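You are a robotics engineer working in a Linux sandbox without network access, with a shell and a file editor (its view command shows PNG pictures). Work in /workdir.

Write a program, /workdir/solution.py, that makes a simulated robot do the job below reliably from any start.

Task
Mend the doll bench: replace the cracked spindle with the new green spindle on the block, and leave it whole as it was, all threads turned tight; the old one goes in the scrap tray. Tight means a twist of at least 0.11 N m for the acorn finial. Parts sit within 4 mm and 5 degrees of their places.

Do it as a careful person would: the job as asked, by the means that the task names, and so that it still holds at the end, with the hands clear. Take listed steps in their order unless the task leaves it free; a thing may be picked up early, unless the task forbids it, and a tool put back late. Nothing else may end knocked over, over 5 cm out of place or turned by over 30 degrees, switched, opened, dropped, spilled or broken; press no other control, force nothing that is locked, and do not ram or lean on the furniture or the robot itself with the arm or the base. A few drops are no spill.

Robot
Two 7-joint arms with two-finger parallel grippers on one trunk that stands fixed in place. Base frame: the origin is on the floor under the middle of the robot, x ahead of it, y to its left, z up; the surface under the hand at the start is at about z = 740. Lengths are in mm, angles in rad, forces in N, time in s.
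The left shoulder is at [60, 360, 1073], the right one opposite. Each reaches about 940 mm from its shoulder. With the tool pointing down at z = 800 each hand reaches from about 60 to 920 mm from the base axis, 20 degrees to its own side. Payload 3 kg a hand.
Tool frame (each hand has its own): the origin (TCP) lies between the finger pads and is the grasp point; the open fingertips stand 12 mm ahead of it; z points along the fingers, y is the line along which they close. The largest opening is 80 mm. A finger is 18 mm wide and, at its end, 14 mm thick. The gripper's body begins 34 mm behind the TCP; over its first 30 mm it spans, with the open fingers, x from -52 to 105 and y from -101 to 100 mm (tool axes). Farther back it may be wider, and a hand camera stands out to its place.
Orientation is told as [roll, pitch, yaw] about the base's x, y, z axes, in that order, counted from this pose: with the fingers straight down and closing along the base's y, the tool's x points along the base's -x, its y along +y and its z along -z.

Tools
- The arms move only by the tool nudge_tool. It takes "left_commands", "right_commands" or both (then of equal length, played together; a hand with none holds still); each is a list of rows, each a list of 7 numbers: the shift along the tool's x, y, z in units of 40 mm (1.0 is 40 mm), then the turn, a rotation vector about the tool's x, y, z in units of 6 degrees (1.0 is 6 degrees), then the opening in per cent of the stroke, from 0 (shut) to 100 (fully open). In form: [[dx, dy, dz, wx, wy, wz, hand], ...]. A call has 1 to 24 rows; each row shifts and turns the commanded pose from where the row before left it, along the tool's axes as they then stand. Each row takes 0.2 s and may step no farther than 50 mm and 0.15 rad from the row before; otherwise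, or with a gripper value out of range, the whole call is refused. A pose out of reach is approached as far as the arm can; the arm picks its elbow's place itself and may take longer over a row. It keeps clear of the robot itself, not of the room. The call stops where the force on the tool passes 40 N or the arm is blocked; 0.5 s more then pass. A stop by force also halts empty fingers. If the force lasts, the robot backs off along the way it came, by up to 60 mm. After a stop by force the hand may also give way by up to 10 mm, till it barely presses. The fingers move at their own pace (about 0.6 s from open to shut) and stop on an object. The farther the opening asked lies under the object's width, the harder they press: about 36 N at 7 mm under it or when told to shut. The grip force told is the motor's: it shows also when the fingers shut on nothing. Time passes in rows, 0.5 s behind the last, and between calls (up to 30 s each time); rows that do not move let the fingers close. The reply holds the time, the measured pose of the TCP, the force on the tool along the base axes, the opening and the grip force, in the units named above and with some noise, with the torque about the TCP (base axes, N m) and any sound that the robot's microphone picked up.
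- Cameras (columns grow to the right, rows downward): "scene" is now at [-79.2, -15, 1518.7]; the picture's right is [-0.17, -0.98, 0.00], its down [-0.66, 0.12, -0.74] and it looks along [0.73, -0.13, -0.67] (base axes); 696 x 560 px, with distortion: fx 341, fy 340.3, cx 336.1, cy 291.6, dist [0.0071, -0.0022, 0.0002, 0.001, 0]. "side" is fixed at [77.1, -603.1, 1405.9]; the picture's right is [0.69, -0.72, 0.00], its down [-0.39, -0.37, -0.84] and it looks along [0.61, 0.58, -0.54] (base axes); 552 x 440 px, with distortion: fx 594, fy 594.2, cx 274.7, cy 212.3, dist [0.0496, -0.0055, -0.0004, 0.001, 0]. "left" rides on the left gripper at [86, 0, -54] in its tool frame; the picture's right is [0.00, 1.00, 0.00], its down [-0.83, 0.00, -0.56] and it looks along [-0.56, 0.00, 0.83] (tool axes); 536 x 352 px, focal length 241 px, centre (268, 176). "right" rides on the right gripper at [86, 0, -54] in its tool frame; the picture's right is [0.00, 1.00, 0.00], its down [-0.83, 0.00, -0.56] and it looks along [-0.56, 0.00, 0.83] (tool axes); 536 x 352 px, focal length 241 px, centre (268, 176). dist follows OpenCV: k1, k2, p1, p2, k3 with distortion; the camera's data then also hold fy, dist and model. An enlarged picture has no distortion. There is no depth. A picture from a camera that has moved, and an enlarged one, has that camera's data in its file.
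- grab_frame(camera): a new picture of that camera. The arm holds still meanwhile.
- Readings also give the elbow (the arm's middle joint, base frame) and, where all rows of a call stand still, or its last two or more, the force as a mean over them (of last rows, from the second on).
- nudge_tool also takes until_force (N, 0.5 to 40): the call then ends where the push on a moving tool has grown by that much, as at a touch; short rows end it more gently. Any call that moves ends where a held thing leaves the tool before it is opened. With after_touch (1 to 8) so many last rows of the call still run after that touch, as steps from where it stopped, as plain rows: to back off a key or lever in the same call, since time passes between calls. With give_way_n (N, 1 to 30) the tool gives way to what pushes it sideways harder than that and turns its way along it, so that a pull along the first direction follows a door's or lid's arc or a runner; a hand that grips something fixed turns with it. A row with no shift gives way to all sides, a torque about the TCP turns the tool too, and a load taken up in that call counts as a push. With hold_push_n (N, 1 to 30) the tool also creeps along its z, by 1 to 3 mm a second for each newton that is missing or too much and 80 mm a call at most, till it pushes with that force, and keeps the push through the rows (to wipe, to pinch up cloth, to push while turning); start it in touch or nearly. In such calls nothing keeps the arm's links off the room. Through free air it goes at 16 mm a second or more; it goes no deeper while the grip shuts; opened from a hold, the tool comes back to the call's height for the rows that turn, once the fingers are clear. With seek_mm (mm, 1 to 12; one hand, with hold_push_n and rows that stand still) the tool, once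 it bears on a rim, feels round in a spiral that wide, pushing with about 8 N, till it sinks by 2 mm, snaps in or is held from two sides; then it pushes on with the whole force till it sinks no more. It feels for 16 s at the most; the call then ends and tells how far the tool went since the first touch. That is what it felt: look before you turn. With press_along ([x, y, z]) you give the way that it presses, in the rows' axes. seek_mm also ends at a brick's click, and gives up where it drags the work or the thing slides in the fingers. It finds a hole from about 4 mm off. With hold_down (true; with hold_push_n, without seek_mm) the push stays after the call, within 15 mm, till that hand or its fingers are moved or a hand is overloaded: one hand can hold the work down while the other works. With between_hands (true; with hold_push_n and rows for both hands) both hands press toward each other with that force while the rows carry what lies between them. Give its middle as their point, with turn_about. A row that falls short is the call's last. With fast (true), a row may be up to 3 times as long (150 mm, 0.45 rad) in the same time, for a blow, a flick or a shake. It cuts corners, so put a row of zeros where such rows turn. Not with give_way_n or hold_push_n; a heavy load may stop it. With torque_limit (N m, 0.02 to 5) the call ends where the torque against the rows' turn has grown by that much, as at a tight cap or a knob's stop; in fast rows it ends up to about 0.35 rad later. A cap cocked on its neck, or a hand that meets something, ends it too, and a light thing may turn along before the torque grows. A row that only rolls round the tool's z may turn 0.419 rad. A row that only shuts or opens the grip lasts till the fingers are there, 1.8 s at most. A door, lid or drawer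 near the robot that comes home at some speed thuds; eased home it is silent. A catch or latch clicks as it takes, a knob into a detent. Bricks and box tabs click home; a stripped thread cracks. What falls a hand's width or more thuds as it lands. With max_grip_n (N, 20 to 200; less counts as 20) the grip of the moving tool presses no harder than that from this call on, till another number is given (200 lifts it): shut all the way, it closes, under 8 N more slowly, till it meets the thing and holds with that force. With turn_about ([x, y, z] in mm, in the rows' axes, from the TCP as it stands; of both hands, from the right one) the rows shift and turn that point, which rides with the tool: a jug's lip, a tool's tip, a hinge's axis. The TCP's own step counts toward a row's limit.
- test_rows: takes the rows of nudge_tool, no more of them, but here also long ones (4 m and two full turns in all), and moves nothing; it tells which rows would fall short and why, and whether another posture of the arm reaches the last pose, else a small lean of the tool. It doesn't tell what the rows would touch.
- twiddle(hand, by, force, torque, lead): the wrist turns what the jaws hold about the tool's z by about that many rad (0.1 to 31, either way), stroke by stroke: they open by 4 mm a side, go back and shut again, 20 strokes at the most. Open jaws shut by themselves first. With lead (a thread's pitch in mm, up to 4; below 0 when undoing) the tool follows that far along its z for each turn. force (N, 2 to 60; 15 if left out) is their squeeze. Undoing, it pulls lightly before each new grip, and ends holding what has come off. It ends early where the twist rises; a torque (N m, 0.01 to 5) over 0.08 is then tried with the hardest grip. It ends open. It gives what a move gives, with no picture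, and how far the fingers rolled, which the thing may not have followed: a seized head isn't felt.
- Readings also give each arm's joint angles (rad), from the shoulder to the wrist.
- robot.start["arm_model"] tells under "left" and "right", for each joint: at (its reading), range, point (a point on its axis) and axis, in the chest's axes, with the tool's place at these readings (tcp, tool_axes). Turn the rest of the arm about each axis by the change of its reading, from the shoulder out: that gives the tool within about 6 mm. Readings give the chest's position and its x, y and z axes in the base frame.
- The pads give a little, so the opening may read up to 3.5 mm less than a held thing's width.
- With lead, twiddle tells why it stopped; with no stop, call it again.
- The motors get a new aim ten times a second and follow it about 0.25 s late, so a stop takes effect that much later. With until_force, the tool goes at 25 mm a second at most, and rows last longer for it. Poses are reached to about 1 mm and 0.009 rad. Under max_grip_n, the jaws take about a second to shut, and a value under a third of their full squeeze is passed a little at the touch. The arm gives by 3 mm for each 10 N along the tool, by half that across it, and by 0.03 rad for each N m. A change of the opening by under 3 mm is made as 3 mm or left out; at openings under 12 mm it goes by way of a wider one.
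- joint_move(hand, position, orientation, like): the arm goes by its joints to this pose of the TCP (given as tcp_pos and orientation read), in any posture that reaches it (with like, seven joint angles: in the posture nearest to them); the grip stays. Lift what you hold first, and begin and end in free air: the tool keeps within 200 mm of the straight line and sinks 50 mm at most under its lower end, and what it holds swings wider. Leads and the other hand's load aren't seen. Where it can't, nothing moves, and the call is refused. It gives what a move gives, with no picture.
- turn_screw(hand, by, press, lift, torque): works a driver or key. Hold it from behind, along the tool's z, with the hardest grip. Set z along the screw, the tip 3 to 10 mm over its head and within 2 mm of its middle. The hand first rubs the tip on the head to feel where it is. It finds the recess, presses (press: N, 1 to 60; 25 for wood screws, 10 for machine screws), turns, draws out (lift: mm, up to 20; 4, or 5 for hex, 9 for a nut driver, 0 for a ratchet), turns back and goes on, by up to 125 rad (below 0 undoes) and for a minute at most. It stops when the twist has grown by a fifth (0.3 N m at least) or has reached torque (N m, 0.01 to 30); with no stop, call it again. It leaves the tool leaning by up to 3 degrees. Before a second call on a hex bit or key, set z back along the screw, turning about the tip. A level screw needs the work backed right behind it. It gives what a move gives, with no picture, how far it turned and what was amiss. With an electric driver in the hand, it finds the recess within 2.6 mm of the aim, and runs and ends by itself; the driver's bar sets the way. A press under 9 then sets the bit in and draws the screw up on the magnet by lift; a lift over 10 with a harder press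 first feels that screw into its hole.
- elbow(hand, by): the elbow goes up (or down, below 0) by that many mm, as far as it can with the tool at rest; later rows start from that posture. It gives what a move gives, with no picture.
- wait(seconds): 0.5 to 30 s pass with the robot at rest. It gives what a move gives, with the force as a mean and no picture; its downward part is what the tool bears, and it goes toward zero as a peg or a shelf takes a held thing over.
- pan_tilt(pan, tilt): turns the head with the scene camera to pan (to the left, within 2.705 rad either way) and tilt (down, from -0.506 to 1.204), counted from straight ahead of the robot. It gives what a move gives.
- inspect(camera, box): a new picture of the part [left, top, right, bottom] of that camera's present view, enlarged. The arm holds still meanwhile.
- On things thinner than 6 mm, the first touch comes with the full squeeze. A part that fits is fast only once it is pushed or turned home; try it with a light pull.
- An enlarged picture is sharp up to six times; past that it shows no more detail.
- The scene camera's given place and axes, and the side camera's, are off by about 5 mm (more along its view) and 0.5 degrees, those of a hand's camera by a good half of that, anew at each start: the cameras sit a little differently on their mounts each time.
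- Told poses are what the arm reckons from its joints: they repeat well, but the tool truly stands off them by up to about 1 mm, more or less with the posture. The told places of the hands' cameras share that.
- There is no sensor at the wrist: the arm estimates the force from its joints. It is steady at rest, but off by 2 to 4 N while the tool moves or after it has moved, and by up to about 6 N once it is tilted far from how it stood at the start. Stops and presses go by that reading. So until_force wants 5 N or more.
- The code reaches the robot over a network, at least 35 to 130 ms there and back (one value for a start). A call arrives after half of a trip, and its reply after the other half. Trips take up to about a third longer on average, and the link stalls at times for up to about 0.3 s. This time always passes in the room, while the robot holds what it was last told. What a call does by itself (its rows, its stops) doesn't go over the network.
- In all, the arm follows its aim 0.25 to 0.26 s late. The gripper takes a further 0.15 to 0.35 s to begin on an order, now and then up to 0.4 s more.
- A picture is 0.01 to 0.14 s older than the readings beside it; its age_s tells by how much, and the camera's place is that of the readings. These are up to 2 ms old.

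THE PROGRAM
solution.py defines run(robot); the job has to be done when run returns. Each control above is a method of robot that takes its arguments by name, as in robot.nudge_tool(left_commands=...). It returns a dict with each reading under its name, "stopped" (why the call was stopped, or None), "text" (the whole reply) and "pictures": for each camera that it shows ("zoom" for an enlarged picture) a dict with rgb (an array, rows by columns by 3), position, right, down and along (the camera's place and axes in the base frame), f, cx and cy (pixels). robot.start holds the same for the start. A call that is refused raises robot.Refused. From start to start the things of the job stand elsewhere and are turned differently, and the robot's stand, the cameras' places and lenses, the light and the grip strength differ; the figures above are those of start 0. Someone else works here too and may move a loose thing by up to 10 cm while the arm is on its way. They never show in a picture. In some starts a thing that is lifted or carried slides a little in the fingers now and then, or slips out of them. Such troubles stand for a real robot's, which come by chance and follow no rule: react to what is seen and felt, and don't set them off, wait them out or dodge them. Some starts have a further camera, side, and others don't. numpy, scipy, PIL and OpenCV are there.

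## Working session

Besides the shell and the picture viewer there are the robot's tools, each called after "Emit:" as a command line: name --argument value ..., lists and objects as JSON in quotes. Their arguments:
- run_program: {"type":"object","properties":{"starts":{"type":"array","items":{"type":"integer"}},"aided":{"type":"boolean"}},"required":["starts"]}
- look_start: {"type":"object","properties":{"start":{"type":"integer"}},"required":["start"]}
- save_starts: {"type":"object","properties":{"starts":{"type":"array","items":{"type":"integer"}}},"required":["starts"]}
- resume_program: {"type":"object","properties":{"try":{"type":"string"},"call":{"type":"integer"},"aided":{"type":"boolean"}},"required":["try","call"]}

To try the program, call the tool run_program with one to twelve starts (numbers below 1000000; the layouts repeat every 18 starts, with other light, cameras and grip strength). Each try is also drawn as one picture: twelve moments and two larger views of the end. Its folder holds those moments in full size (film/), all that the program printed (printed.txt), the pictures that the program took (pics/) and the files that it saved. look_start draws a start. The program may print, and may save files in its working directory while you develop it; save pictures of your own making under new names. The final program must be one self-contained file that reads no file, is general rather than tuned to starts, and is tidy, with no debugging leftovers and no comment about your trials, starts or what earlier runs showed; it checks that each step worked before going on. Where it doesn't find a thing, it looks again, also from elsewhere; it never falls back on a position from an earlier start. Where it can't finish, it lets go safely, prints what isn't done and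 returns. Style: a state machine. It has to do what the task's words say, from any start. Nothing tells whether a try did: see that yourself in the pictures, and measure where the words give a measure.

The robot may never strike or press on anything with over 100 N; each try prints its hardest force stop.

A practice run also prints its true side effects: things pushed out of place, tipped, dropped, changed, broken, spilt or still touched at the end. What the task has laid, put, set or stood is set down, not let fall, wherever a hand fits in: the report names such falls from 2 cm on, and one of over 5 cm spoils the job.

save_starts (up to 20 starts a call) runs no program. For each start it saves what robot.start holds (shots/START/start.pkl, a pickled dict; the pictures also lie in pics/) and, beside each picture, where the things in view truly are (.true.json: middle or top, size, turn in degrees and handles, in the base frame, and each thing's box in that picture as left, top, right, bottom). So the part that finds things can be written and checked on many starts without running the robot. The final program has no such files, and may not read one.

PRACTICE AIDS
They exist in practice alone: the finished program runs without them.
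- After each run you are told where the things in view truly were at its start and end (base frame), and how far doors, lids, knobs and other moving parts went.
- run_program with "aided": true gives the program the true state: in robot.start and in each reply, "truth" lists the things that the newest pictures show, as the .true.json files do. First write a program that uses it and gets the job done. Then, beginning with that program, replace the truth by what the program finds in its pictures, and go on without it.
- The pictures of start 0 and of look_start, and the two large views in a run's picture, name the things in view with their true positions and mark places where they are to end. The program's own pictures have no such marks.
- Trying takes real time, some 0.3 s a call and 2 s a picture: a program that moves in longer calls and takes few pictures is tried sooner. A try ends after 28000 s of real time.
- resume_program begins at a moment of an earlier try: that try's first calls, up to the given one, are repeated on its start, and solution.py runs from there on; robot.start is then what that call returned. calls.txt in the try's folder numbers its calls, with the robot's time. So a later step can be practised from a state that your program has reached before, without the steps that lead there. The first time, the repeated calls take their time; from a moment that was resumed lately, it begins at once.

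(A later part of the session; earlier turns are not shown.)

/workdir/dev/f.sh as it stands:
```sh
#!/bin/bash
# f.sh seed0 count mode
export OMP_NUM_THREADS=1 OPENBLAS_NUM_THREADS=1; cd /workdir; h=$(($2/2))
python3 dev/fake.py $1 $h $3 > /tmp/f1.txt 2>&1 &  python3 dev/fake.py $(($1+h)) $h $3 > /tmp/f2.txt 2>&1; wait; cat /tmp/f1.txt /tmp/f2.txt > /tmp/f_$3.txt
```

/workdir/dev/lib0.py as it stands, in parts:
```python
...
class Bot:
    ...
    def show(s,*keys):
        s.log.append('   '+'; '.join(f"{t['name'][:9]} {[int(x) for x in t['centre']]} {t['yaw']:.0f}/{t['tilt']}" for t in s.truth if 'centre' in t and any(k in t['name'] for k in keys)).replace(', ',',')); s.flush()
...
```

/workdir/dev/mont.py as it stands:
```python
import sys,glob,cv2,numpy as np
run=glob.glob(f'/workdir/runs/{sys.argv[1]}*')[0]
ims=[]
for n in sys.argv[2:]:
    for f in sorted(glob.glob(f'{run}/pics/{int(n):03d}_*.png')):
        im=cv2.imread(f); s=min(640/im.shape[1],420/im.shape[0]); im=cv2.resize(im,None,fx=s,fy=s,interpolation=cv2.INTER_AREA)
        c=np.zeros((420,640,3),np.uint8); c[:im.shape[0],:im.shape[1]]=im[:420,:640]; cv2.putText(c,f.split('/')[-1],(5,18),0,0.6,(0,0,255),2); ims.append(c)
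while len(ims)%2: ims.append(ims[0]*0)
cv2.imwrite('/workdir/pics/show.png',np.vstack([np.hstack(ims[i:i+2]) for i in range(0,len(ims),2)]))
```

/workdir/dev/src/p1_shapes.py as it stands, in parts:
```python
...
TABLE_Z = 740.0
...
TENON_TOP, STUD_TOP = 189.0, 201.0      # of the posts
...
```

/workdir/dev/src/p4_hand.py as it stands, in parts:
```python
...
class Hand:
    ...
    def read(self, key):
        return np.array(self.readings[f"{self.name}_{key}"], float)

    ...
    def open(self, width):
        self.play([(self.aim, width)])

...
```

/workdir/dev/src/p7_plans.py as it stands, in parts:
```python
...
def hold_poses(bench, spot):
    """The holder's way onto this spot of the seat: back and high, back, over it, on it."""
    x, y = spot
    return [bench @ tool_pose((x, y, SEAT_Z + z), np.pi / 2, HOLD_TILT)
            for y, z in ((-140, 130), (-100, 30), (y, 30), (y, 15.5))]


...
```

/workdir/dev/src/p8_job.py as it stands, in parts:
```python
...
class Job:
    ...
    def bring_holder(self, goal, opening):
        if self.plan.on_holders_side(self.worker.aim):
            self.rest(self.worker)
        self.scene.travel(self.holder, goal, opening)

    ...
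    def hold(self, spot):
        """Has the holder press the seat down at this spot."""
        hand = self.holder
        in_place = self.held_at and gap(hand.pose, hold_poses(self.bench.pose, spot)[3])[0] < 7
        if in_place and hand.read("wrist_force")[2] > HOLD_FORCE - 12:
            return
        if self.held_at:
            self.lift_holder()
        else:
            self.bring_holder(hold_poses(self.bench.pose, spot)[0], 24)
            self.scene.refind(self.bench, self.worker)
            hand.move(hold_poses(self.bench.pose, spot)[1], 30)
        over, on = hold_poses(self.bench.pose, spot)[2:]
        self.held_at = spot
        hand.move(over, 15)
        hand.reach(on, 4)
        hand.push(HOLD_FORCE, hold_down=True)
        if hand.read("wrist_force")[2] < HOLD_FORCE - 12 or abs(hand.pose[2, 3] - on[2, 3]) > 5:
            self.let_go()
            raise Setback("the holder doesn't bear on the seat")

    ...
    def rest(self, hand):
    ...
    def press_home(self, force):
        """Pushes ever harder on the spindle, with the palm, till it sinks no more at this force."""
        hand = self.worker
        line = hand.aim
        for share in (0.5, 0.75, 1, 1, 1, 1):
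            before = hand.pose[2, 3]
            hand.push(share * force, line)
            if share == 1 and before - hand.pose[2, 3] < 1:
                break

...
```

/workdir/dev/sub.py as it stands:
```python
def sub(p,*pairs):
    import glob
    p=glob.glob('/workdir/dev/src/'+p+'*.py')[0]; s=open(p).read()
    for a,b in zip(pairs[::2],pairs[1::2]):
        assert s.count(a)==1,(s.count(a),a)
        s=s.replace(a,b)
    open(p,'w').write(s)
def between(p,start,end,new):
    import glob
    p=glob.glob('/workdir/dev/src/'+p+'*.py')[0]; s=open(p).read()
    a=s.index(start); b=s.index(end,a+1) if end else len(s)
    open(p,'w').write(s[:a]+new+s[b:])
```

View /workdir/pics/show_a.png

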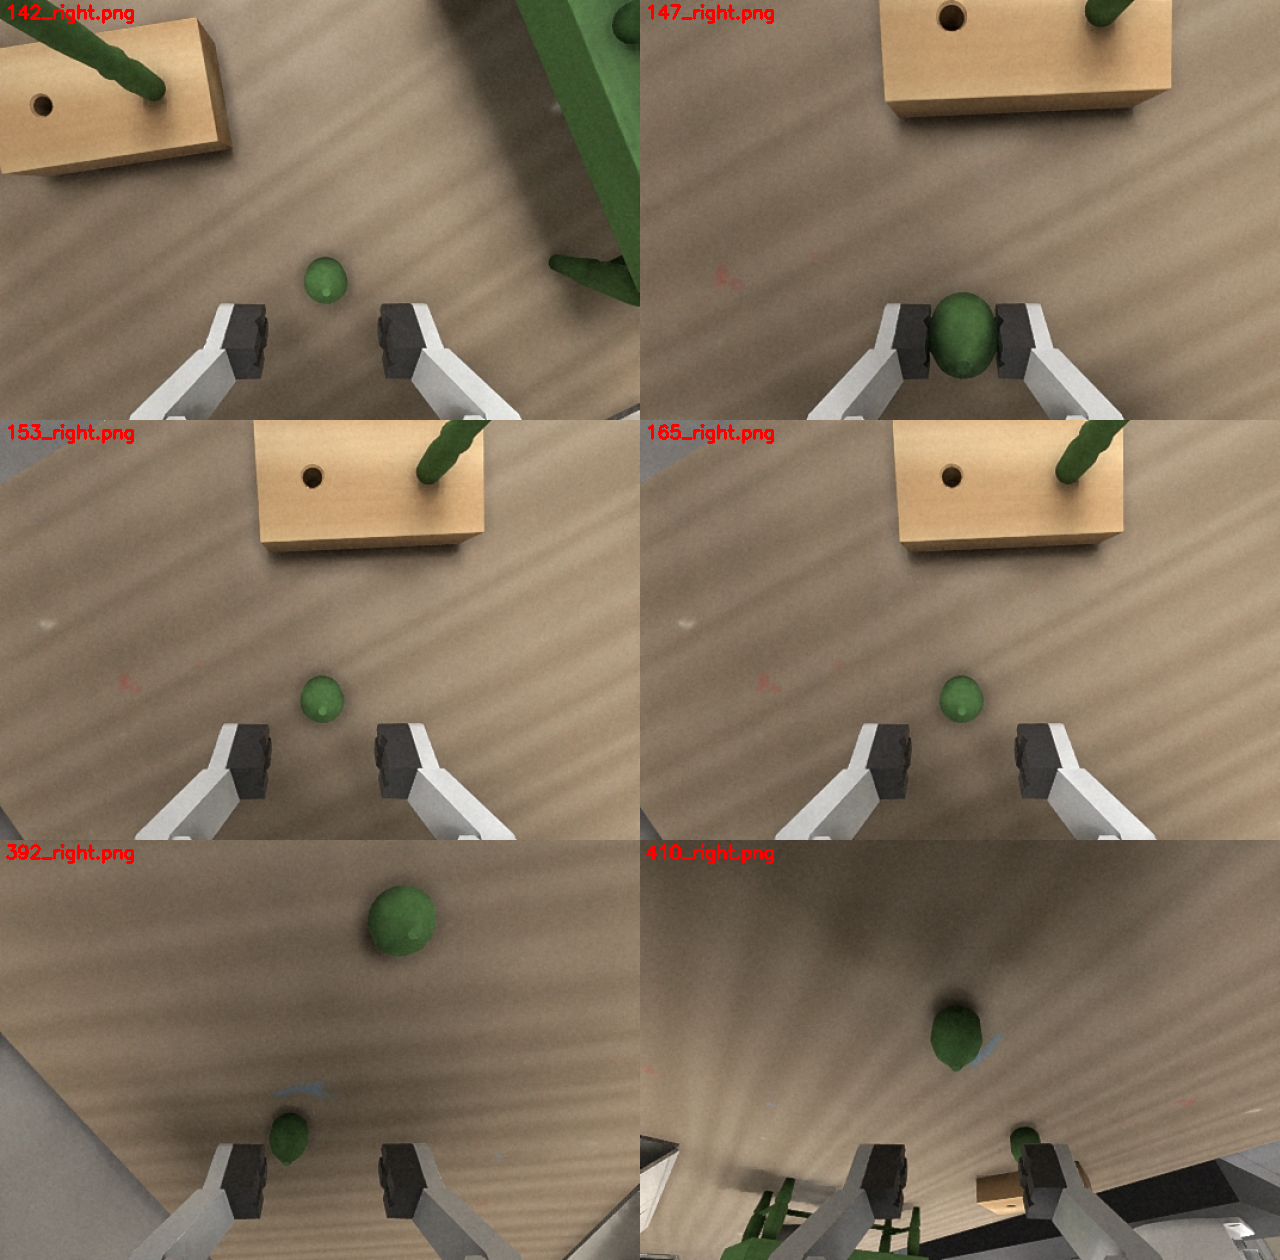

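View /workdir/pics/show.png

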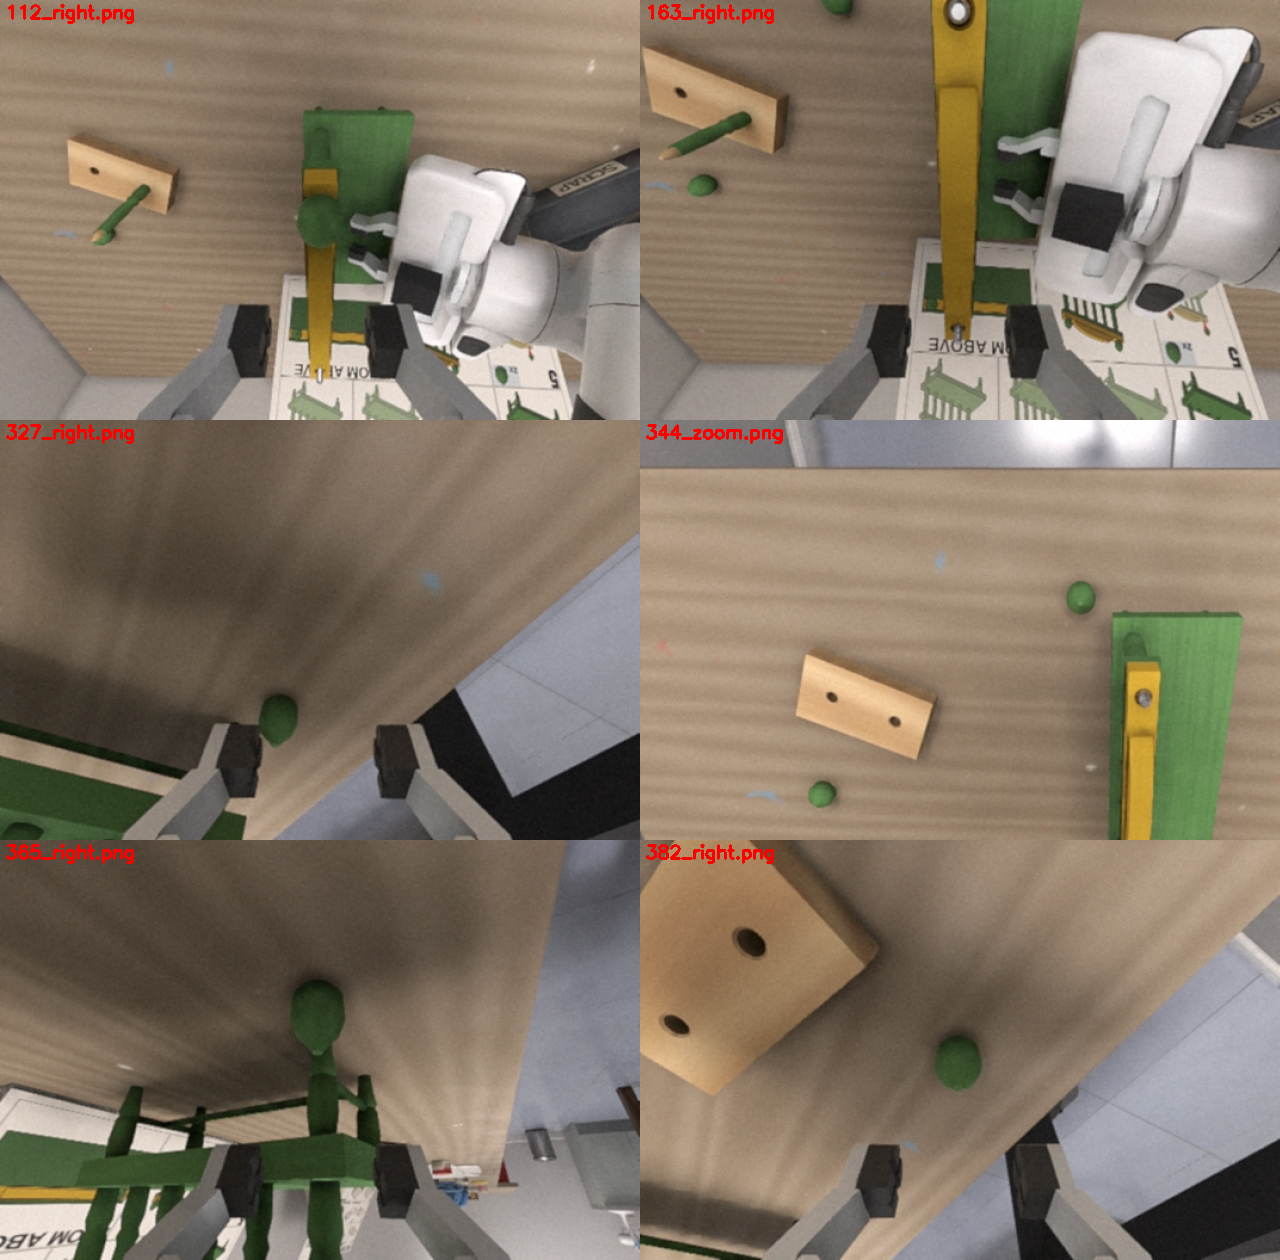

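Emit:
run_program --starts '[1046,1047,1048,1049,1050,1051,1052,1053,1054,1055,1056,1057]'

```text
start 1046: the program ran to its end; ended at 869 s after 444 calls; force stops 0; side effects: none; picture: runs/067_start1046/film.png
truly, at the start (base frame, mm): doll bench seat middle [665.0, -176.0, 841.0], turned -53.0 degrees; green spindle middle [660.0, -116.0, 857.0], turned -53.0 degrees; green spindle middle [681.0, -143.0, 857.0], turned -53.0 degrees; green spindle middle [609.0, -466.0, 806.0], turned -54.0 degrees; green spindle middle [722.0, -197.0, 857.0], turned -53.0 degrees; spindle rail middle [691.0, -156.0, 907.0], turned -53.0 degrees; yellow crest board middle [691.0, -156.0, 933.0], turned -53.0 degrees; acorn finial middle [638.0, -86.0, 946.0], turned -53.0 degrees; acorn finial middle [744.0, -226.0, 946.0], turned -53.0 degrees; cracked spindle middle [701.0, -170.0, 857.0], turned -53.0 degrees; doll scrap top [657.0, 92.0, 744.0], turned -79.0 degrees; scrap tray middle [657.0, 92.0, 756.0], turned -79.0 degrees; blue jar middle [575.0, 360.0, 755.0], turned -90.0 degrees; red jar middle [475.0, 370.0, 755.0], turned -90.0 degrees
truly, at the end (base frame, mm): doll bench seat middle [667.0, -173.0, 841.0], turned -53.0 degrees; green spindle middle [662.0, -113.0, 857.0], turned -53.0 degrees; green spindle middle [682.0, -140.0, 857.0], turned -53.0 degrees; green spindle middle [703.0, -167.0, 857.0], turned 118.0 degrees; green spindle middle [724.0, -194.0, 857.0], turned -53.0 degrees; spindle rail middle [693.0, -153.0, 907.0], turned -53.0 degrees; yellow crest board middle [693.0, -154.0, 933.0], turned -53.0 degrees; acorn finial middle [639.0, -83.0, 946.0], turned 26.0 degrees; acorn finial middle [746.0,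 -223.0, 946.0], turned -118.0 degrees; cracked spindle middle [659.0, 95.0, 750.0], turned 7.0 degrees; doll scrap top [657.0, 97.0, 744.0], turned -79.0 degrees; red jar middle [475.0, 370.0, 755.0], turned -90.0 degrees; kit box left front ear middle [426.0, 524.0, 741.0], turned to -0.0 degrees (shut 90.0, open 0.0)
truly, parts that move: kit box left front ear turns from 90 (shut) to 0 (open) degrees: -0 at the start, -0 to -0 on the way, -0 at the end; kit box inner wall turns from 90 (shut) to 0 (open) degrees: -0 at the start, -0 to -0 on the way, -0 at the end
The bench is mended.

start 1047: the program ran to its end; ended at 822 s after 421 calls; force stops 0; side effects: none; picture: runs/067_start1047/film.png
truly, at the start (base frame, mm): doll bench seat middle [677.0, -32.0, 841.0], turned -133.0 degrees; green spindle middle [736.0, -17.0, 857.0], turned -133.0 degrees; green spindle middle [712.0, -42.0, 857.0], turned -133.0 degrees; green spindle middle [682.0, -189.0, 806.0], turned -95.0 degrees; green spindle middle [665.0, -91.0, 857.0], turned -133.0 degrees; spindle rail middle [700.0, -55.0, 907.0], turned -133.0 degrees; yellow crest board middle [700.0, -54.0, 933.0], turned -133.0 degrees; acorn finial middle [761.0, 9.0, 946.0], turned -133.0 degrees; acorn finial middle [640.0, -118.0, 946.0], turned -133.0 degrees; cracked spindle middle [689.0, -67.0, 857.0], turned -133.0 degrees; doll scrap top [691.0, 202.0, 744.0], turned -129.0 degrees; scrap tray middle [691.0, 202.0, 756.0], turned -129.0 degrees; block middle [680.0, -217.0, 752.0], turned -95.0 degrees
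truly, at the end (base frame, mm): doll bench seat middle [677.0, -33.0, 841.0], turned -133.0 degrees; green spindle middle [736.0, -18.0, 857.0], turned -133.0 degrees; green spindle middle [713.0, -42.0, 857.0], turned -133.0 degrees; green spindle middle [689.0, -67.0, 857.0], turned -54.0 degrees; green spindle middle [666.0, -92.0, 857.0], turned -133.0 degrees; spindle rail middle [701.0, -55.0, 907.0], turned -133.0 degrees; yellow crest board middle [701.0, -55.0, 933.0], turned -133.0 degrees; acorn finial middle [761.0, 9.0, 946.0], turned -72.0 degrees; acorn finial middle [641.0, -119.0, 946.0], turned 132.0 degrees; cracked spindle middle [708.0, 199.0, 750.0], turned -63.0 degrees; doll scrap top [700.0, 207.0, 744.0], turned -129.0 degrees
The bench is mended.

start 1048: the program ran to its end; ended at 817 s after 416 calls; force stops 0; side effects: none; picture: runs/067_start1048/film.png
truly, at the start (base frame, mm): doll bench seat middle [595.0, -128.0, 841.0], turned -34.0 degrees; green spindle middle [571.0, -72.0, 857.0], turned -34.0 degrees; green spindle middle [599.0, -92.0, 857.0], turned -34.0 degrees; green spindle middle [539.0, -293.0, 806.0], turned -78.0 degrees; green spindle middle [655.0, -130.0, 857.0], turned -34.0 degrees; spindle rail middle [613.0, -101.0, 907.0], turned -34.0 degrees; yellow crest board middle [613.0, -101.0, 933.0], turned -34.0 degrees; acorn finial middle [541.0, -51.0, 946.0], turned -34.0 degrees; acorn finial middle [686.0, -151.0, 946.0], turned -34.0 degrees; cracked spindle middle [627.0, -111.0, 857.0], turned -34.0 degrees; doll scrap top [571.0, 107.0, 744.0], turned 154.0 degrees; scrap tray middle [571.0, 107.0, 756.0], turned 154.0 degrees; block middle [545.0, -320.0, 752.0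], turned -78.0 degrees
truly, at the end (base frame, mm): doll bench seat middle [594.0, -127.0, 841.0], turned -34.0 degrees; green spindle middle [571.0, -71.0, 857.0], turned -34.0 degrees; green spindle middle [599.0, -91.0, 857.0], turned -34.0 degrees; green spindle middle [627.0, -110.0, 857.0], turned 66.0 degrees; green spindle middle [655.0, -129.0, 857.0], turned -34.0 degrees; spindle rail middle [613.0, -100.0, 907.0], turned -34.0 degrees; yellow crest board middle [612.0, -100.0, 933.0], turned -34.0 degrees; acorn finial middle [540.0, -50.0, 946.0], turned -35.0 degrees; acorn finial middle [685.0, -150.0, 946.0], turned -133.0 degrees; cracked spindle middle [569.0, 109.0, 750.0], turned 61.0 degrees; doll scrap top [566.0, 110.0, 744.0], turned 154.0 degrees
The bench is mended.

start 1049: the program ran to its end; ended at 831 s after 434 calls; force stops 0; side effects: none; picture: runs/067_start1049/film.png
truly, at the start (base frame, mm): doll bench seat middle [617.0, -216.0, 841.0], turned -71.0 degrees; green spindle middle [631.0, -157.0, 857.0], turned -71.0 degrees; green spindle middle [642.0, -190.0, 857.0], turned -71.0 degrees; green spindle middle [737.0, -410.0, 806.0], turned -95.0 degrees; green spindle middle [665.0, -254.0, 857.0], turned -71.0 degrees; spindle rail middle [648.0, -206.0, 907.0], turned -71.0 degrees; yellow crest board middle [648.0, -206.0, 933.0], turned -71.0 degrees; acorn finial middle [619.0, -122.0, 946.0], turned -71.0 degrees; acorn finial middle [677.0, -289.0, 946.0], turned -71.0 degrees; cracked spindle middle [654.0, -222.0, 857.0], turned -71.0 degrees; doll scrap top [810.0, -184.0, 744.0], turned -82.0 degrees
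truly, at the end (base frame, mm): doll bench seat middle [616.0, -216.0, 841.0], turned -71.0 degrees; green spindle middle [630.0, -158.0, 857.0], turned -71.0 degrees; green spindle middle [641.0, -190.0, 857.0], turned -71.0 degrees; green spindle middle [652.0, -222.0, 857.0], turned 49.0 degrees; green spindle middle [663.0, -254.0, 857.0], turned -71.0 degrees; spindle rail middle [646.0, -206.0, 907.0], turned -71.0 degrees; yellow crest board middle [646.0, -206.0, 933.0], turned -71.0 degrees; acorn finial middle [618.0, -123.0, 946.0], turned -57.0 degrees; acorn finial middle [675.0, -289.0, 946.0], turned -139.0 degrees; cracked spindle middle [825.0, -183.0, 750.0], turned -155.0 degrees; doll scrap top [813.0, -189.0, 744.0], turned -83.0 degrees
The bench is mended.

start 1050: the program ran to its end; ended at 824 s after 427 calls; force stops 0; side effects: none; picture: runs/067_start1050/film.png
truly, at the start (base frame, mm): doll bench seat middle [648.0, -252.0, 841.0], turned -39.0 degrees; green spindle middle [629.0, -194.0, 857.0], turned -39.0 degrees; green spindle middle [655.0, -216.0, 857.0], turned -39.0 degrees; green spindle middle [698.0, -437.0, 806.0], turned -51.0 degrees; green spindle middle [708.0, -259.0, 857.0], turned -39.0 degrees; spindle rail middle [668.0, -226.0, 907.0], turned -39.0 degrees; yellow crest board middle [668.0, -226.0, 933.0], turned -39.0 degrees; acorn finial middle [600.0, -171.0, 946.0], turned -39.0 degrees; acorn finial middle [736.0, -282.0, 946.0], turned -39.0 degrees; cracked spindle middle [681.0, -237.0, 857.0], turned -39.0 degrees; doll scrap top [654.0, -20.0, 744.0], turned -91.0 degrees; scrap tray middle [654.0, -20.0, 756.0], turned -91.0 degrees
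truly, at the end (base frame, mm): doll bench seat middle [648.0, -250.0, 841.0], turned -39.0 degrees; green spindle middle [629.0, -193.0, 857.0], turned -39.0 degrees; green spindle middle [655.0, -214.0, 857.0], turned -39.0 degrees; green spindle middle [681.0, -236.0, 857.0], turned 31.0 degrees; green spindle middle [708.0, -258.0, 857.0], turned -39.0 degrees; spindle rail middle [668.0, -225.0, 907.0], turned -39.0 degrees; yellow crest board middle [668.0, -226.0, 933.0], turned -39.0 degrees; acorn finial middle [600.0, -169.0, 946.0], turned 21.0 degrees; acorn finial middle [736.0, -281.0, 946.0], turned 130.0 degrees; cracked spindle middle [653.0, -21.0, 750.0], turned 176.0 degrees; doll scrap top [654.0, -24.0, 744.0], turned -91.0 degrees
The bench is mended.

start 1051: the program ran to its end; ended at 834 s after 435 calls; force stops 0; side effects: none; picture: runs/067_start1051/film.png
truly, at the start (base frame, mm): doll bench seat middle [722.0, -269.0, 841.0], turned -151.0 degrees; green spindle middle [782.0, -273.0, 857.0], turned -151.0 degrees; green spindle middle [752.0, -289.0, 857.0], turned -151.0 degrees; green spindle middle [748.0, -467.0, 806.0], turned -119.0 degrees; green spindle middle [693.0, -322.0, 857.0], turned -151.0 degrees; spindle rail middle [738.0, -298.0, 907.0], turned -151.0 degrees; yellow crest board middle [738.0, -298.0, 933.0], turned -151.0 degrees; acorn finial middle [814.0, -255.0, 946.0], turned -151.0 degrees; acorn finial middle [661.0, -341.0, 946.0], turned -151.0 degrees; cracked spindle middle [723.0, -306.0, 857.0], turned -151.0 degrees; doll scrap top [734.0, -28.0, 744.0], turned 171.0 degrees; block middle [734.0, -492.0, 752.0], turned -119.0 degrees
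truly, at the end (base frame, mm): doll bench seat middle [723.0, -269.0, 841.0], turned -151.0 degrees; green spindle middle [783.0, -272.0, 857.0], turned -151.0 degrees; green spindle middle [753.0, -289.0, 857.0], turned -151.0 degrees; green spindle middle [724.0, -305.0, 857.0], turned -111.0 degrees; green spindle middle [694.0, -322.0, 857.0], turned -151.0 degrees; spindle rail middle [738.0, -297.0, 907.0], turned -151.0 degrees; yellow crest board middle [739.0, -297.0, 933.0], turned -151.0 degrees; acorn finial middle [815.0, -254.0, 946.0], turned -93.0 degrees; acorn finial middle [662.0, -340.0, 946.0], turned 53.0 degrees; cracked spindle middle [741.0, -29.0, 750.0], turned -102.0 degrees; doll scrap top [747.0, -29.0, 744.0], turned 171.0 degrees
The bench is mended.

start 1052: the program ran to its end; ended at 831 s after 425 calls; force stops 0; side effects: none; picture: runs/067_start1052/film.png
truly, at the start (base frame, mm): doll bench seat middle [737.0, -203.0, 841.0], turned -99.0 degrees; green spindle middle [777.0, -157.0, 857.0], turned -99.0 degrees; green spindle middle [772.0, -191.0, 857.0], turned -99.0 degrees; green spindle middle [789.0, -402.0, 806.0], turned -69.0 degrees; green spindle middle [762.0, -258.0, 857.0], turned -99.0 degrees; spindle rail middle [769.0, -207.0, 907.0], turned -99.0 degrees; yellow crest board middle [769.0, -207.0, 933.0], turned -99.0 degrees; acorn finial middle [782.0, -120.0, 946.0], turned -99.0 degrees; acorn finial middle [756.0, -294.0, 946.0], turned -99.0 degrees; cracked spindle middle [767.0, -224.0, 857.0], turned -99.0 degrees; doll scrap top [707.0, 141.0, 744.0], turned -121.0 degrees
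truly, at the end (base frame, mm): doll bench seat middle [738.0, -201.0, 841.0], turned -98.0 degrees; green spindle middle [777.0, -156.0, 857.0], turned -98.0 degrees; green spindle middle [772.0, -189.0, 857.0], turned -98.0 degrees; green spindle middle [767.0, -223.0, 857.0], turned 31.0 degrees; green spindle middle [762.0, -257.0, 857.0], turned -98.0 degrees; spindle rail middle [770.0, -206.0, 907.0], turned -98.0 degrees; yellow crest board middle [769.0, -206.0, 933.0], turned -98.0 degrees; acorn finial middle [782.0, -119.0, 946.0], turned 165.0 degrees; acorn finial middle [757.0, -293.0, 946.0], turned 38.0 degrees; cracked spindle middle [719.0, 137.0, 750.0], turned -54.0 degrees; doll scrap top [711.0, 144.0, 744.0], turned -121.0 degrees
truly, parts that move: kit box inner wall turns from 90 (shut) to 0 (open) degrees: -0 at the start, -0 to -0 on the way, -0 at the end
The bench is mended.

start 1053: the program ran to its end; ended at 795 s after 415 calls; force stops 0; side effects: none; picture: runs/067_start1053/film.png
truly, at the start (base frame, mm): doll bench seat middle [558.0, -110.0, 841.0], turned -121.0 degrees; green spindle middle [612.0, -83.0, 857.0], turned -121.0 degrees; green spindle middle [595.0, -112.0, 857.0], turned -121.0 degrees; green spindle middle [588.0, -417.0, 806.0], turned -102.0 degrees; green spindle middle [560.0, -170.0, 857.0], turned -121.0 degrees; spindle rail middle [586.0, -127.0, 907.0], turned -121.0 degrees; yellow crest board middle [586.0, -127.0, 933.0], turned -121.0 degrees; acorn finial middle [631.0, -51.0, 946.0], turned -121.0 degrees; acorn finial middle [541.0, -202.0, 946.0], turned -121.0 degrees; cracked spindle middle [577.0, -141.0, 857.0], turned -121.0 degrees; doll scrap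 top [625.0, 142.0, 744.0], turned -80.0 degrees; scrap tray middle [625.0, 142.0, 756.0], turned -80.0 degrees; block middle [582.0, -444.0, 752.0], turned -102.0 degrees
truly, at the end (base frame, mm): doll bench seat middle [559.0, -111.0, 841.0], turned -121.0 degrees; green spindle middle [614.0, -84.0, 857.0], turned -121.0 degrees; green spindle middle [596.0, -113.0, 857.0], turned -121.0 degrees; green spindle middle [578.0, -143.0, 857.0], turned 9.0 degrees; green spindle middle [561.0, -172.0, 857.0], turned -121.0 degrees; spindle rail middle [587.0, -128.0, 907.0], turned -121.0 degrees; yellow crest board middle [587.0, -128.0, 933.0], turned -121.0 degrees; acorn finial middle [633.0, -53.0, 946.0], turned -42.0 degrees; acorn finial middle [542.0, -203.0, 946.0], turned 38.0 degrees; cracked spindle middle [628.0, 146.0, 750.0], turned 7.0 degrees; doll scrap top [625.0, 148.0, 744.0], turned -80.0 degrees; red jar middle [475.0, 420.0, 755.0], turned -90.0 degrees
truly, parts that move: kit box inner wall turns from 90 (shut) to 0 (open) degrees: -0 at the start, -0 to -0 on the way, -0 at the end
The bench is mended.

start 1054: the program ran to its end; ended at 801 s after 415 calls; force stops 0; side effects: none; picture: runs/067_start1054/film.png
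truly, at the start (base frame, mm): doll bench seat middle [597.0, -136.0, 841.0], turned -117.0 degrees; green spindle middle [649.0, -105.0, 857.0], turned -117.0 degrees; green spindle middle [634.0, -135.0, 857.0], turned -117.0 degrees; green spindle middle [509.0, -316.0, 806.0], turned -69.0 degrees; green spindle middle [603.0, -196.0, 857.0], turned -117.0 degrees; spindle rail middle [626.0, -150.0, 907.0], turned -117.0 degrees; yellow crest board middle [626.0, -150.0, 933.0], turned -117.0 degrees; acorn finial middle [666.0, -72.0, 946.0], turned -117.0 degrees; acorn finial middle [586.0, -229.0, 946.0], turned -117.0 degrees; cracked spindle middle [619.0, -165.0, 857.0], turned -117.0 degrees; doll scrap top [576.0, 99.0, 744.0], turned -48.0 degrees; block middle [519.0, -342.0, 752.0], turned -69.0 degrees
truly, at the end (base frame, mm): doll bench seat middle [599.0, -136.0, 841.0], turned -117.0 degrees; green spindle middle [651.0, -105.0, 857.0], turned -117.0 degrees; green spindle middle [636.0, -136.0, 857.0], turned -117.0 degrees; green spindle middle [620.0, -166.0, 857.0], turned 13.0 degrees; green spindle middle [605.0, -196.0, 857.0], turned -117.0 degrees; spindle rail middle [628.0, -151.0, 907.0], turned -117.0 degrees; yellow crest board middle [628.0, -151.0, 933.0], turned -117.0 degrees; acorn finial middle [668.0, -73.0, 946.0], turned -15.0 degrees; acorn finial middle [588.0, -229.0, 946.0], turned 171.0 degrees; cracked spindle middle [577.0, 101.0, 750.0], turned 39.0 degrees; doll scrap top [573.0, 103.0, 744.0], turned -48.0 degrees; red jar middle [475.0, 520.0, 755.0], turned -90.0 degrees
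The bench is mended.

start 1055: the program ran to its end; ended at 815 s after 426 calls; force stops 0; side effects: none; picture: runs/067_start1055/film.png
truly, at the start (base frame, mm): doll bench seat middle [659.0, -223.0, 841.0], turned -28.0 degrees; green spindle middle [628.0, -170.0, 857.0], turned -28.0 degrees; green spindle middle [658.0, -186.0, 857.0], turned -28.0 degrees; green spindle middle [814.0, -448.0, 806.0], turned -86.0 degrees; green spindle middle [719.0, -217.0, 857.0], turned -28.0 degrees; spindle rail middle [674.0, -194.0, 907.0], turned -28.0 degrees; yellow crest board middle [674.0, -194.0, 933.0], turned -28.0 degrees; acorn finial middle [596.0, -153.0, 946.0], turned -28.0 degrees; acorn finial middle [752.0, -234.0, 946.0], turned -28.0 degrees; cracked spindle middle [689.0, -202.0, 857.0], turned -28.0 degrees; doll scrap top [656.0, 133.0, 744.0], turned -114.0 degrees
truly, at the end (base frame, mm): doll bench seat middle [658.0, -221.0, 841.0], turned -28.0 degrees; green spindle middle [628.0, -169.0, 857.0], turned -28.0 degrees; green spindle middle [658.0, -184.0, 857.0], turned -28.0 degrees; green spindle middle [688.0, -200.0, 857.0], turned 33.0 degrees; green spindle middle [718.0, -216.0, 857.0], turned -28.0 degrees; spindle rail middle [673.0, -193.0, 907.0], turned -28.0 degrees; yellow crest board middle [673.0, -193.0, 933.0], turned -28.0 degrees; acorn finial middle [595.0, -151.0, 946.0], turned -120.0 degrees; acorn finial middle [751.0, -233.0, 946.0], turned 120.0 degrees; cracked spindle middle [657.0, 138.0, 750.0], turned 153.0 degrees; doll scrap top [658.0, 136.0, 744.0], turned -114.0 degrees
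truly, parts that move: kit box inner wall turns from 90 (shut) to 0 (open) degrees: -0 at the start, -0 to -0 on the way, -0 at the end
The bench is mended.

start 1056: the program ran to its end; ended at 796 s after 419 calls; force stops 0; side effects: none; picture: runs/067_start1056/film.png
truly, at the start (base frame, mm): doll bench seat middle [676.0, -241.0, 841.0], turned -94.0 degrees; green spindle middle [712.0, -192.0, 857.0], turned -94.0 degrees; green spindle middle [709.0, -226.0, 857.0], turned -94.0 degrees; green spindle middle [669.0, -451.0, 806.0], turned -113.0 degrees; green spindle middle [704.0, -294.0, 857.0], turned -94.0 degrees; spindle rail middle [708.0, -243.0, 907.0], turned -94.0 degrees; yellow crest board middle [708.0, -243.0, 933.0], turned -94.0 degrees; acorn finial middle [714.0, -155.0, 946.0], turned -94.0 degrees; acorn finial middle [702.0, -331.0, 946.0], turned -94.0 degrees; cracked spindle middle [707.0, -260.0, 857.0], turned -94.0 degrees; doll scrap top [665.0, 1.0, 744.0], turned -87.0 degrees; scrap tray middle [665.0, 1.0, 756.0], turned -87.0 degrees
truly, at the end (base frame, mm): doll bench seat middle [677.0, -241.0, 841.0], turned -95.0 degrees; green spindle middle [714.0, -192.0, 857.0], turned -95.0 degrees; green spindle middle [711.0, -226.0, 857.0], turned -95.0 degrees; green spindle middle [708.0, -260.0, 857.0], turned 27.0 degrees; green spindle middle [706.0, -294.0, 857.0], turned -95.0 degrees; spindle rail middle [710.0, -243.0, 907.0], turned -95.0 degrees; yellow crest board middle [710.0, -243.0, 933.0], turned -95.0 degrees; acorn finial middle [717.0, -156.0, 946.0], turned -11.0 degrees; acorn finial middle [703.0, -331.0, 946.0], turned -165.0 degrees; cracked spindle middle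 [665.0, 2.0, 750.0], turned 180.0 degrees; doll scrap top [664.0, -3.0, 744.0], turned -87.0 degrees
The bench is mended.

start 1057: the program ran to its end; ended at 1048 s after 546 calls; force stops 1, the hardest at 40 N; side effects: none; picture: runs/067_start1057/film.png
truly, at the start (base frame, mm): doll bench seat middle [687.0, 73.0, 841.0], turned -82.0 degrees; green spindle middle [712.0, 128.0, 857.0], turned -82.0 degrees; green spindle middle [716.0, 94.0, 857.0], turned -82.0 degrees; green spindle middle [600.0, -206.0, 806.0], turned -80.0 degrees; green spindle middle [726.0, 27.0, 857.0], turned -82.0 degrees; spindle rail middle [719.0, 77.0, 907.0], turned -82.0 degrees; yellow crest board middle [719.0, 77.0, 933.0], turned -82.0 degrees; acorn finial middle [707.0, 164.0, 946.0], turned -82.0 degrees; acorn finial middle [731.0, -10.0, 946.0], turned -82.0 degrees; cracked spindle middle [721.0, 60.0, 857.0], turned -82.0 degrees; doll scrap top [854.0, 132.0, 744.0], turned -176.0 degrees; block middle [605.0, -233.0, 752.0], turned -80.0 degrees
truly, at the end (base frame, mm): doll bench seat middle [688.0, 72.0, 841.0], turned -82.0 degrees; green spindle middle [713.0, 127.0, 857.0], turned -82.0 degrees; green spindle middle [718.0, 93.0, 857.0], turned -82.0 degrees; green spindle middle [722.0, 60.0, 857.0], turned 47.0 degrees; green spindle middle [727.0, 26.0, 857.0], turned -82.0 degrees; spindle rail middle [720.0, 76.0, 907.0], turned -82.0 degrees; yellow crest board middle [720.0, 77.0, 933.0], turned -82.0 degrees; acorn finial middle [708.0, 164.0, 946.0], turned 111.0 degrees; acorn finial middle [732.0, -11.0, 946.0], turned -151.0 degrees; cracked spindle middle [839.0, 135.0, 750.0], turned 128.0 degrees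; doll scrap top [854.0, 131.0, 744.0], turned -176.0 degrees
Trying to take off the finials, the crest board and the rail: the right hand was stopped: stopped in row 8 (right hand): the held thing left the tool; the commanded pose is now the measured one.
Trying to fetch a part that has gone astray: the finial lies after all.
Trying to take off the finials, the crest board and the rail: the bench isn't where it was.
Trying to lay the cracked spindle in the tray: the left hand was stopped: stopped in row 5 (left hand): the held thing left the tool; the commanded pose is now the measured one.
The bench is mended.
```

```bash
cd /workdir; cp solution.py dev/solution_18of18.py; ls runs/067_start1057/pics | grep -v -E 'png$' | head -5;  ls runs/067_start1057/pics/*.png | sed 's/.*\///; s/.png//' | tr '\n' ' '; python3 - <<'E'
import cv2,glob,numpy as np
ims=[]
for r in sorted(glob.glob('/workdir/runs/06[67]_*')):
    f=sorted(glob.glob(r+'/pics/*_zoom.png'))[-1]; im=cv2.imread(f); s=min(320/im.shape[1],250/im.shape[0]); im=cv2.resize(im,None,fx=s,fy=s,interpolation=cv2.INTER_AREA)[::-1,::-1]
    c=np.zeros((250,320,3),np.uint8); c[:im.shape[0],:im.shape[1]]=im[:250,:320]; cv2.putText(c,r[-4:],(4,16),0,0.55,(0,0,255),2); ims.append(c)
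ims+=[ims[0]*0]*2
cv2.imwrite('/workdir/pics/ends_066_067.png',np.vstack([np.hstack(ims[i:i+5]) for i in range(0,20,5)]))
E
```

```text
000_left.json
000_right.json
000_scene.json
000_side.json
003_left.json
000_left 000_right 000_scene 000_side 003_left 004_right 005_scene 011_right 015_right 017_right 020_zoom 025_left 038_left 043_right 053_right 092_right 111_left 112_right 113_scene 114_zoom 115_zoom 117_zoom 123_right 126_right 134_right 141_right 148_left 149_right 150_scene 163_right 166_right 180_right 185_right 189_right 199_left 200_right 201_scene 203_right 213_right 245_right 253_right 259_right 261_right 267_right 273_right 276_right 282_right 287_right 295_right 306_right 318_right 324_left 334_left 335_right 336_scene 337_zoom 338_zoom 341_zoom 349_left 354_left 361_left 362_left 367_right 375_right 378_right 379_zoom 390_right 391_zoom 394_right 399_right 402_right 403_zoom 406_zoom 417_right 418_zoom 420_right 425_right 429_right 430_zoom 433_zoom 440_right 441_zoom 445_right 450_right 454_right 455_zoom 462_right 463_zoom 466_right 472_right 476_right 477_zoom 484_right 485_zoom 487_right 493_right 521_right 536_right 562_right 576_right 583_zoom 587_left 597_left 
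```

View /workdir/pics/ends_066_067.png

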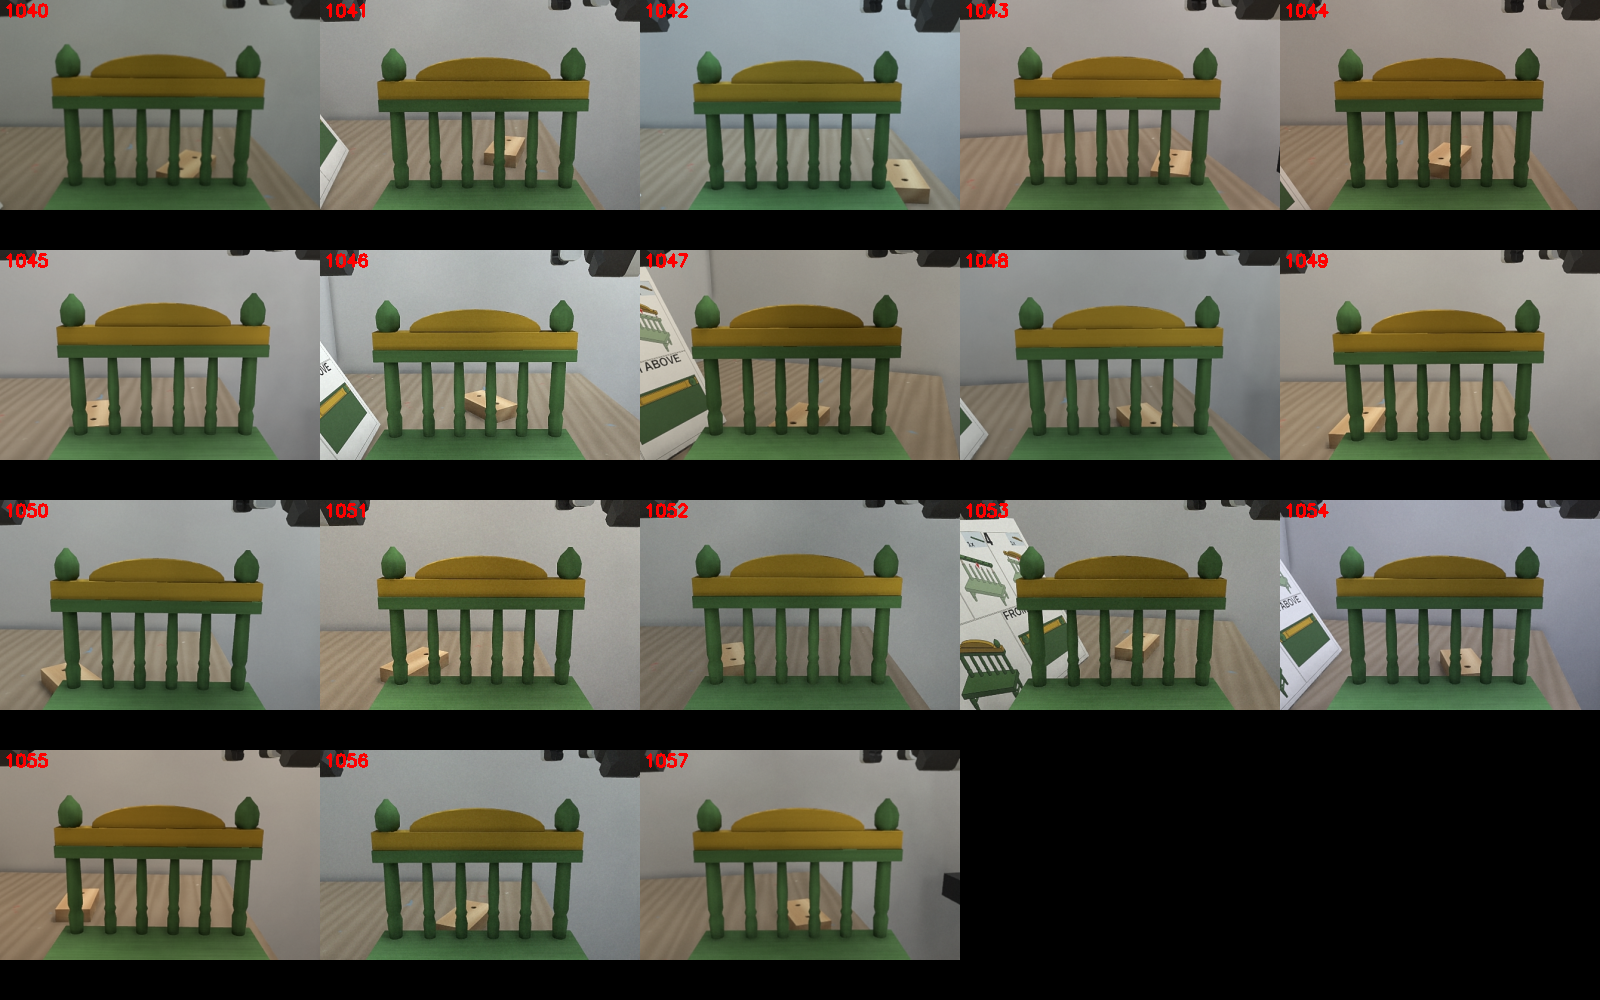

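```bash
cd /workdir && python3 dev/mont.py 067_start1057 126 134 141 189 324 349 && python3 -c "
import cv2; im=cv2.imread('pics/show.png'); cv2.imwrite('pics/show.png',cv2.resize(im,None,fx=.7,fy=.7,interpolation=cv2.INTER_AREA))"
```

```text
(no output)
```

View /workdir/pics/show.png

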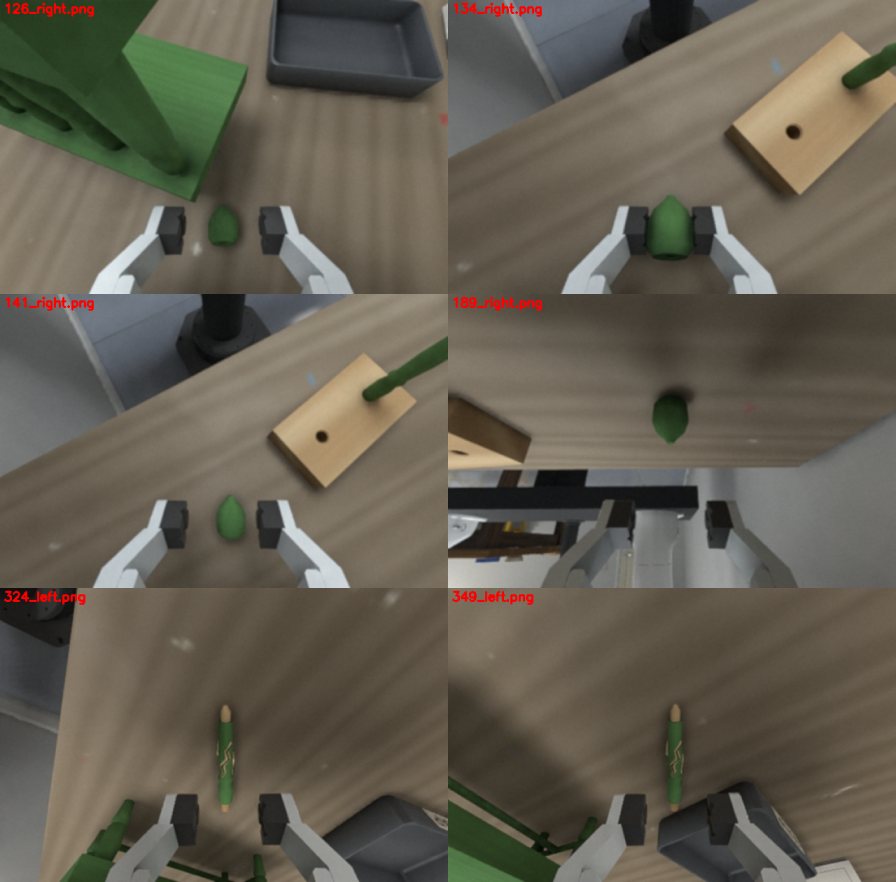

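```bash
cd /workdir && n=$(grep -n 'passed its limit' runs/064_start1039/log.txt | head -1 | cut -d: -f1); sed -n "$((n-7)),$((n+5))p" runs/064_start1039/log.txt | grep nudge | sed -E 's/ e\[[^]]*\]//; s/ q\[[^]]*\]//' | cut -c1-250; echo; for r in 064_start1029 064_start2000 064_start2068 065_start2068 051_start1025 051_start1027; do a=$(grep -n '^== build' runs/$r/log.txt | head -1 | cut -d: -f1); b=$(grep -n '^== check_fit' runs/$r/log.txt | head -1 | cut -d: -f1); echo -n "$r: "; sed -n "$a,${b}p" runs/$r/log.txt | grep ' n3 ' | sed -E 's/.* n3 \[[^,]*,[^,]*,([^]]*)\].* F\[[^,]*,[^,]*,([^]]*)\].* g([0-9.]*) .*/\1:\2/' | tr '\n' ' '; echo; done
```

```text
  213 nudge r t443 n3 [625.9,-38.5,897.1] y21.6 t-0.0 F[1.6,0.2,-0.9] Tz0.13 w10.5 g33.9  
  214 nudge r t444 n2 [626.0,-38.6,893.8] y21.6 t-0.0 F[1.3,0.1,0.2] Tz0.15 w10.5 g34.1  
  215 nudge r t445 n2 [626.0,-38.9,890.6] y21.6 t0.0 F[1.0,-0.5,1.5] Tz0.15 w10.5 g34.4  
  216 nudge r t446 n2 [626.3,-39.0,889.1] y21.6 t0.1 F[0.3,-1.3,4.3] Tz0.16 w10.5 g33.6  
  217 nudge r t447 n3 [626.7,-38.8,885.2] y21.6 t-0.1 F[1.0,-1.3,9.0] Tz0.13 w10.5 g33.9  
  218 nudge r t449 n3 [627.3,-38.8,879.3] y21.6 t-0.3 F[-2.3,-2.8,17.3] Tz0.06 w10.5 g34.4  
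  219 nudge r t450 n3 [627.3,-38.7,877.8] y21.2 t-0.6 F[1.0,-0.3,-0.6] Tz0.1 w10.9 g33.9 stopped in row 3 (right hand): the force on the tool passed its limit at 40 N (the readings are from after the stop); the commanded pose is now the measured one 
  220 nudge r t451 n3 [627.8,-38.5,877.8] y21.2 t-0.1 F[-6.0,-4.5,29.1] Tz0.12 w10.9 g34.7  
  221 nudge r t453 n1 [628.8,-38.5,877.6] y21.2 t-0.1 F[0.7,-0.2,-0.8] Tz0.07 w24.8 g0.1  
  222 nudge r t455 n6 [626.8,-39.3,923.9] y21.2 t-0.1 F[0.0,-0.7,-1.3] Tz0.01 w24.8 g0.1  
  223 nudge r t456 n3 [627.8,-38.8,939.8] y21.2 t-0.1 F[1.9,-0.4,-1.6] Tz-0.02 w24.8 g0.1  

064_start1029: 1046.0:-1.6 897.5:-0.5 883.9:5.5 877.3:15.6 877.2:28.8 939.1:-0.9 
064_start2000: 1044.4:0.6 896.0:1.0 884.6:10.5 878.6:14.8 876.5:28.7 876.5:29.6 938.8:-2.1 
064_start2068: 896.7:1.0 890.2:15.5 878.7:10.4 877.7:28.9 877.7:29.6 938.7:0.6 
065_start2068: 818.4:-0.9 895.4:1.6 884.5:5.7 877.7:16.5 877.5:29.1 939.0:0.3 
051_start1025: 989.0:1.9 1044.7:-0.6 896.1:0.6 886.2:9.9 881.7:16.0 877.4:28.5 877.4:30.2 939.3:-0.6 
051_start1027: 898.1:-0.5 885.1:7.9 877.3:15.5 877.3:28.3 939.3:-1.0 
```

```bash
cd /workdir && python3 - <<'E'
exec(open('dev/sub.py').read())
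sub('p8','''        else:
            self.bring_holder(hold_poses(self.bench.pose, spot)[0], 24)
''','''        else:
            if self.worker.aim[2, 3] < TABLE_Z + STUD_TOP:      # too low to see the bench
                self.rest(self.worker)
            self.bring_holder(hold_poses(self.bench.pose, spot)[0], 24)
''','for share in (0.5, 0.75, 1, 1, 1, 1):','for share in (0.5, 0.7, 0.8, 0.9, 1, 1, 1, 1):')
E
awk 'length>100' dev/src/*.py; dev/f.sh 100 54 slip; cut -c1-60 /tmp/f_slip.txt | awk '{print $3}' | sort | uniq -c; grep -E 'FAIL|BAD|CRASH' /tmp/f_slip.txt | cut -c1-330
```

```text
      1 FAIL
     53 OK
138 L12 FAIL 12s rows1207 home86/85 SLIP rail TAKE_APART [ 635. -337.  740.] stands ; !! the right hand was stopped: slipped. ; !! neither hand can get at the rail.x5 ; !! there is no place to work on the bench.x4 ; Not done: take off the finials, the crest board and the rail; pull out the cracked spindle; lay the cracked spindl
```

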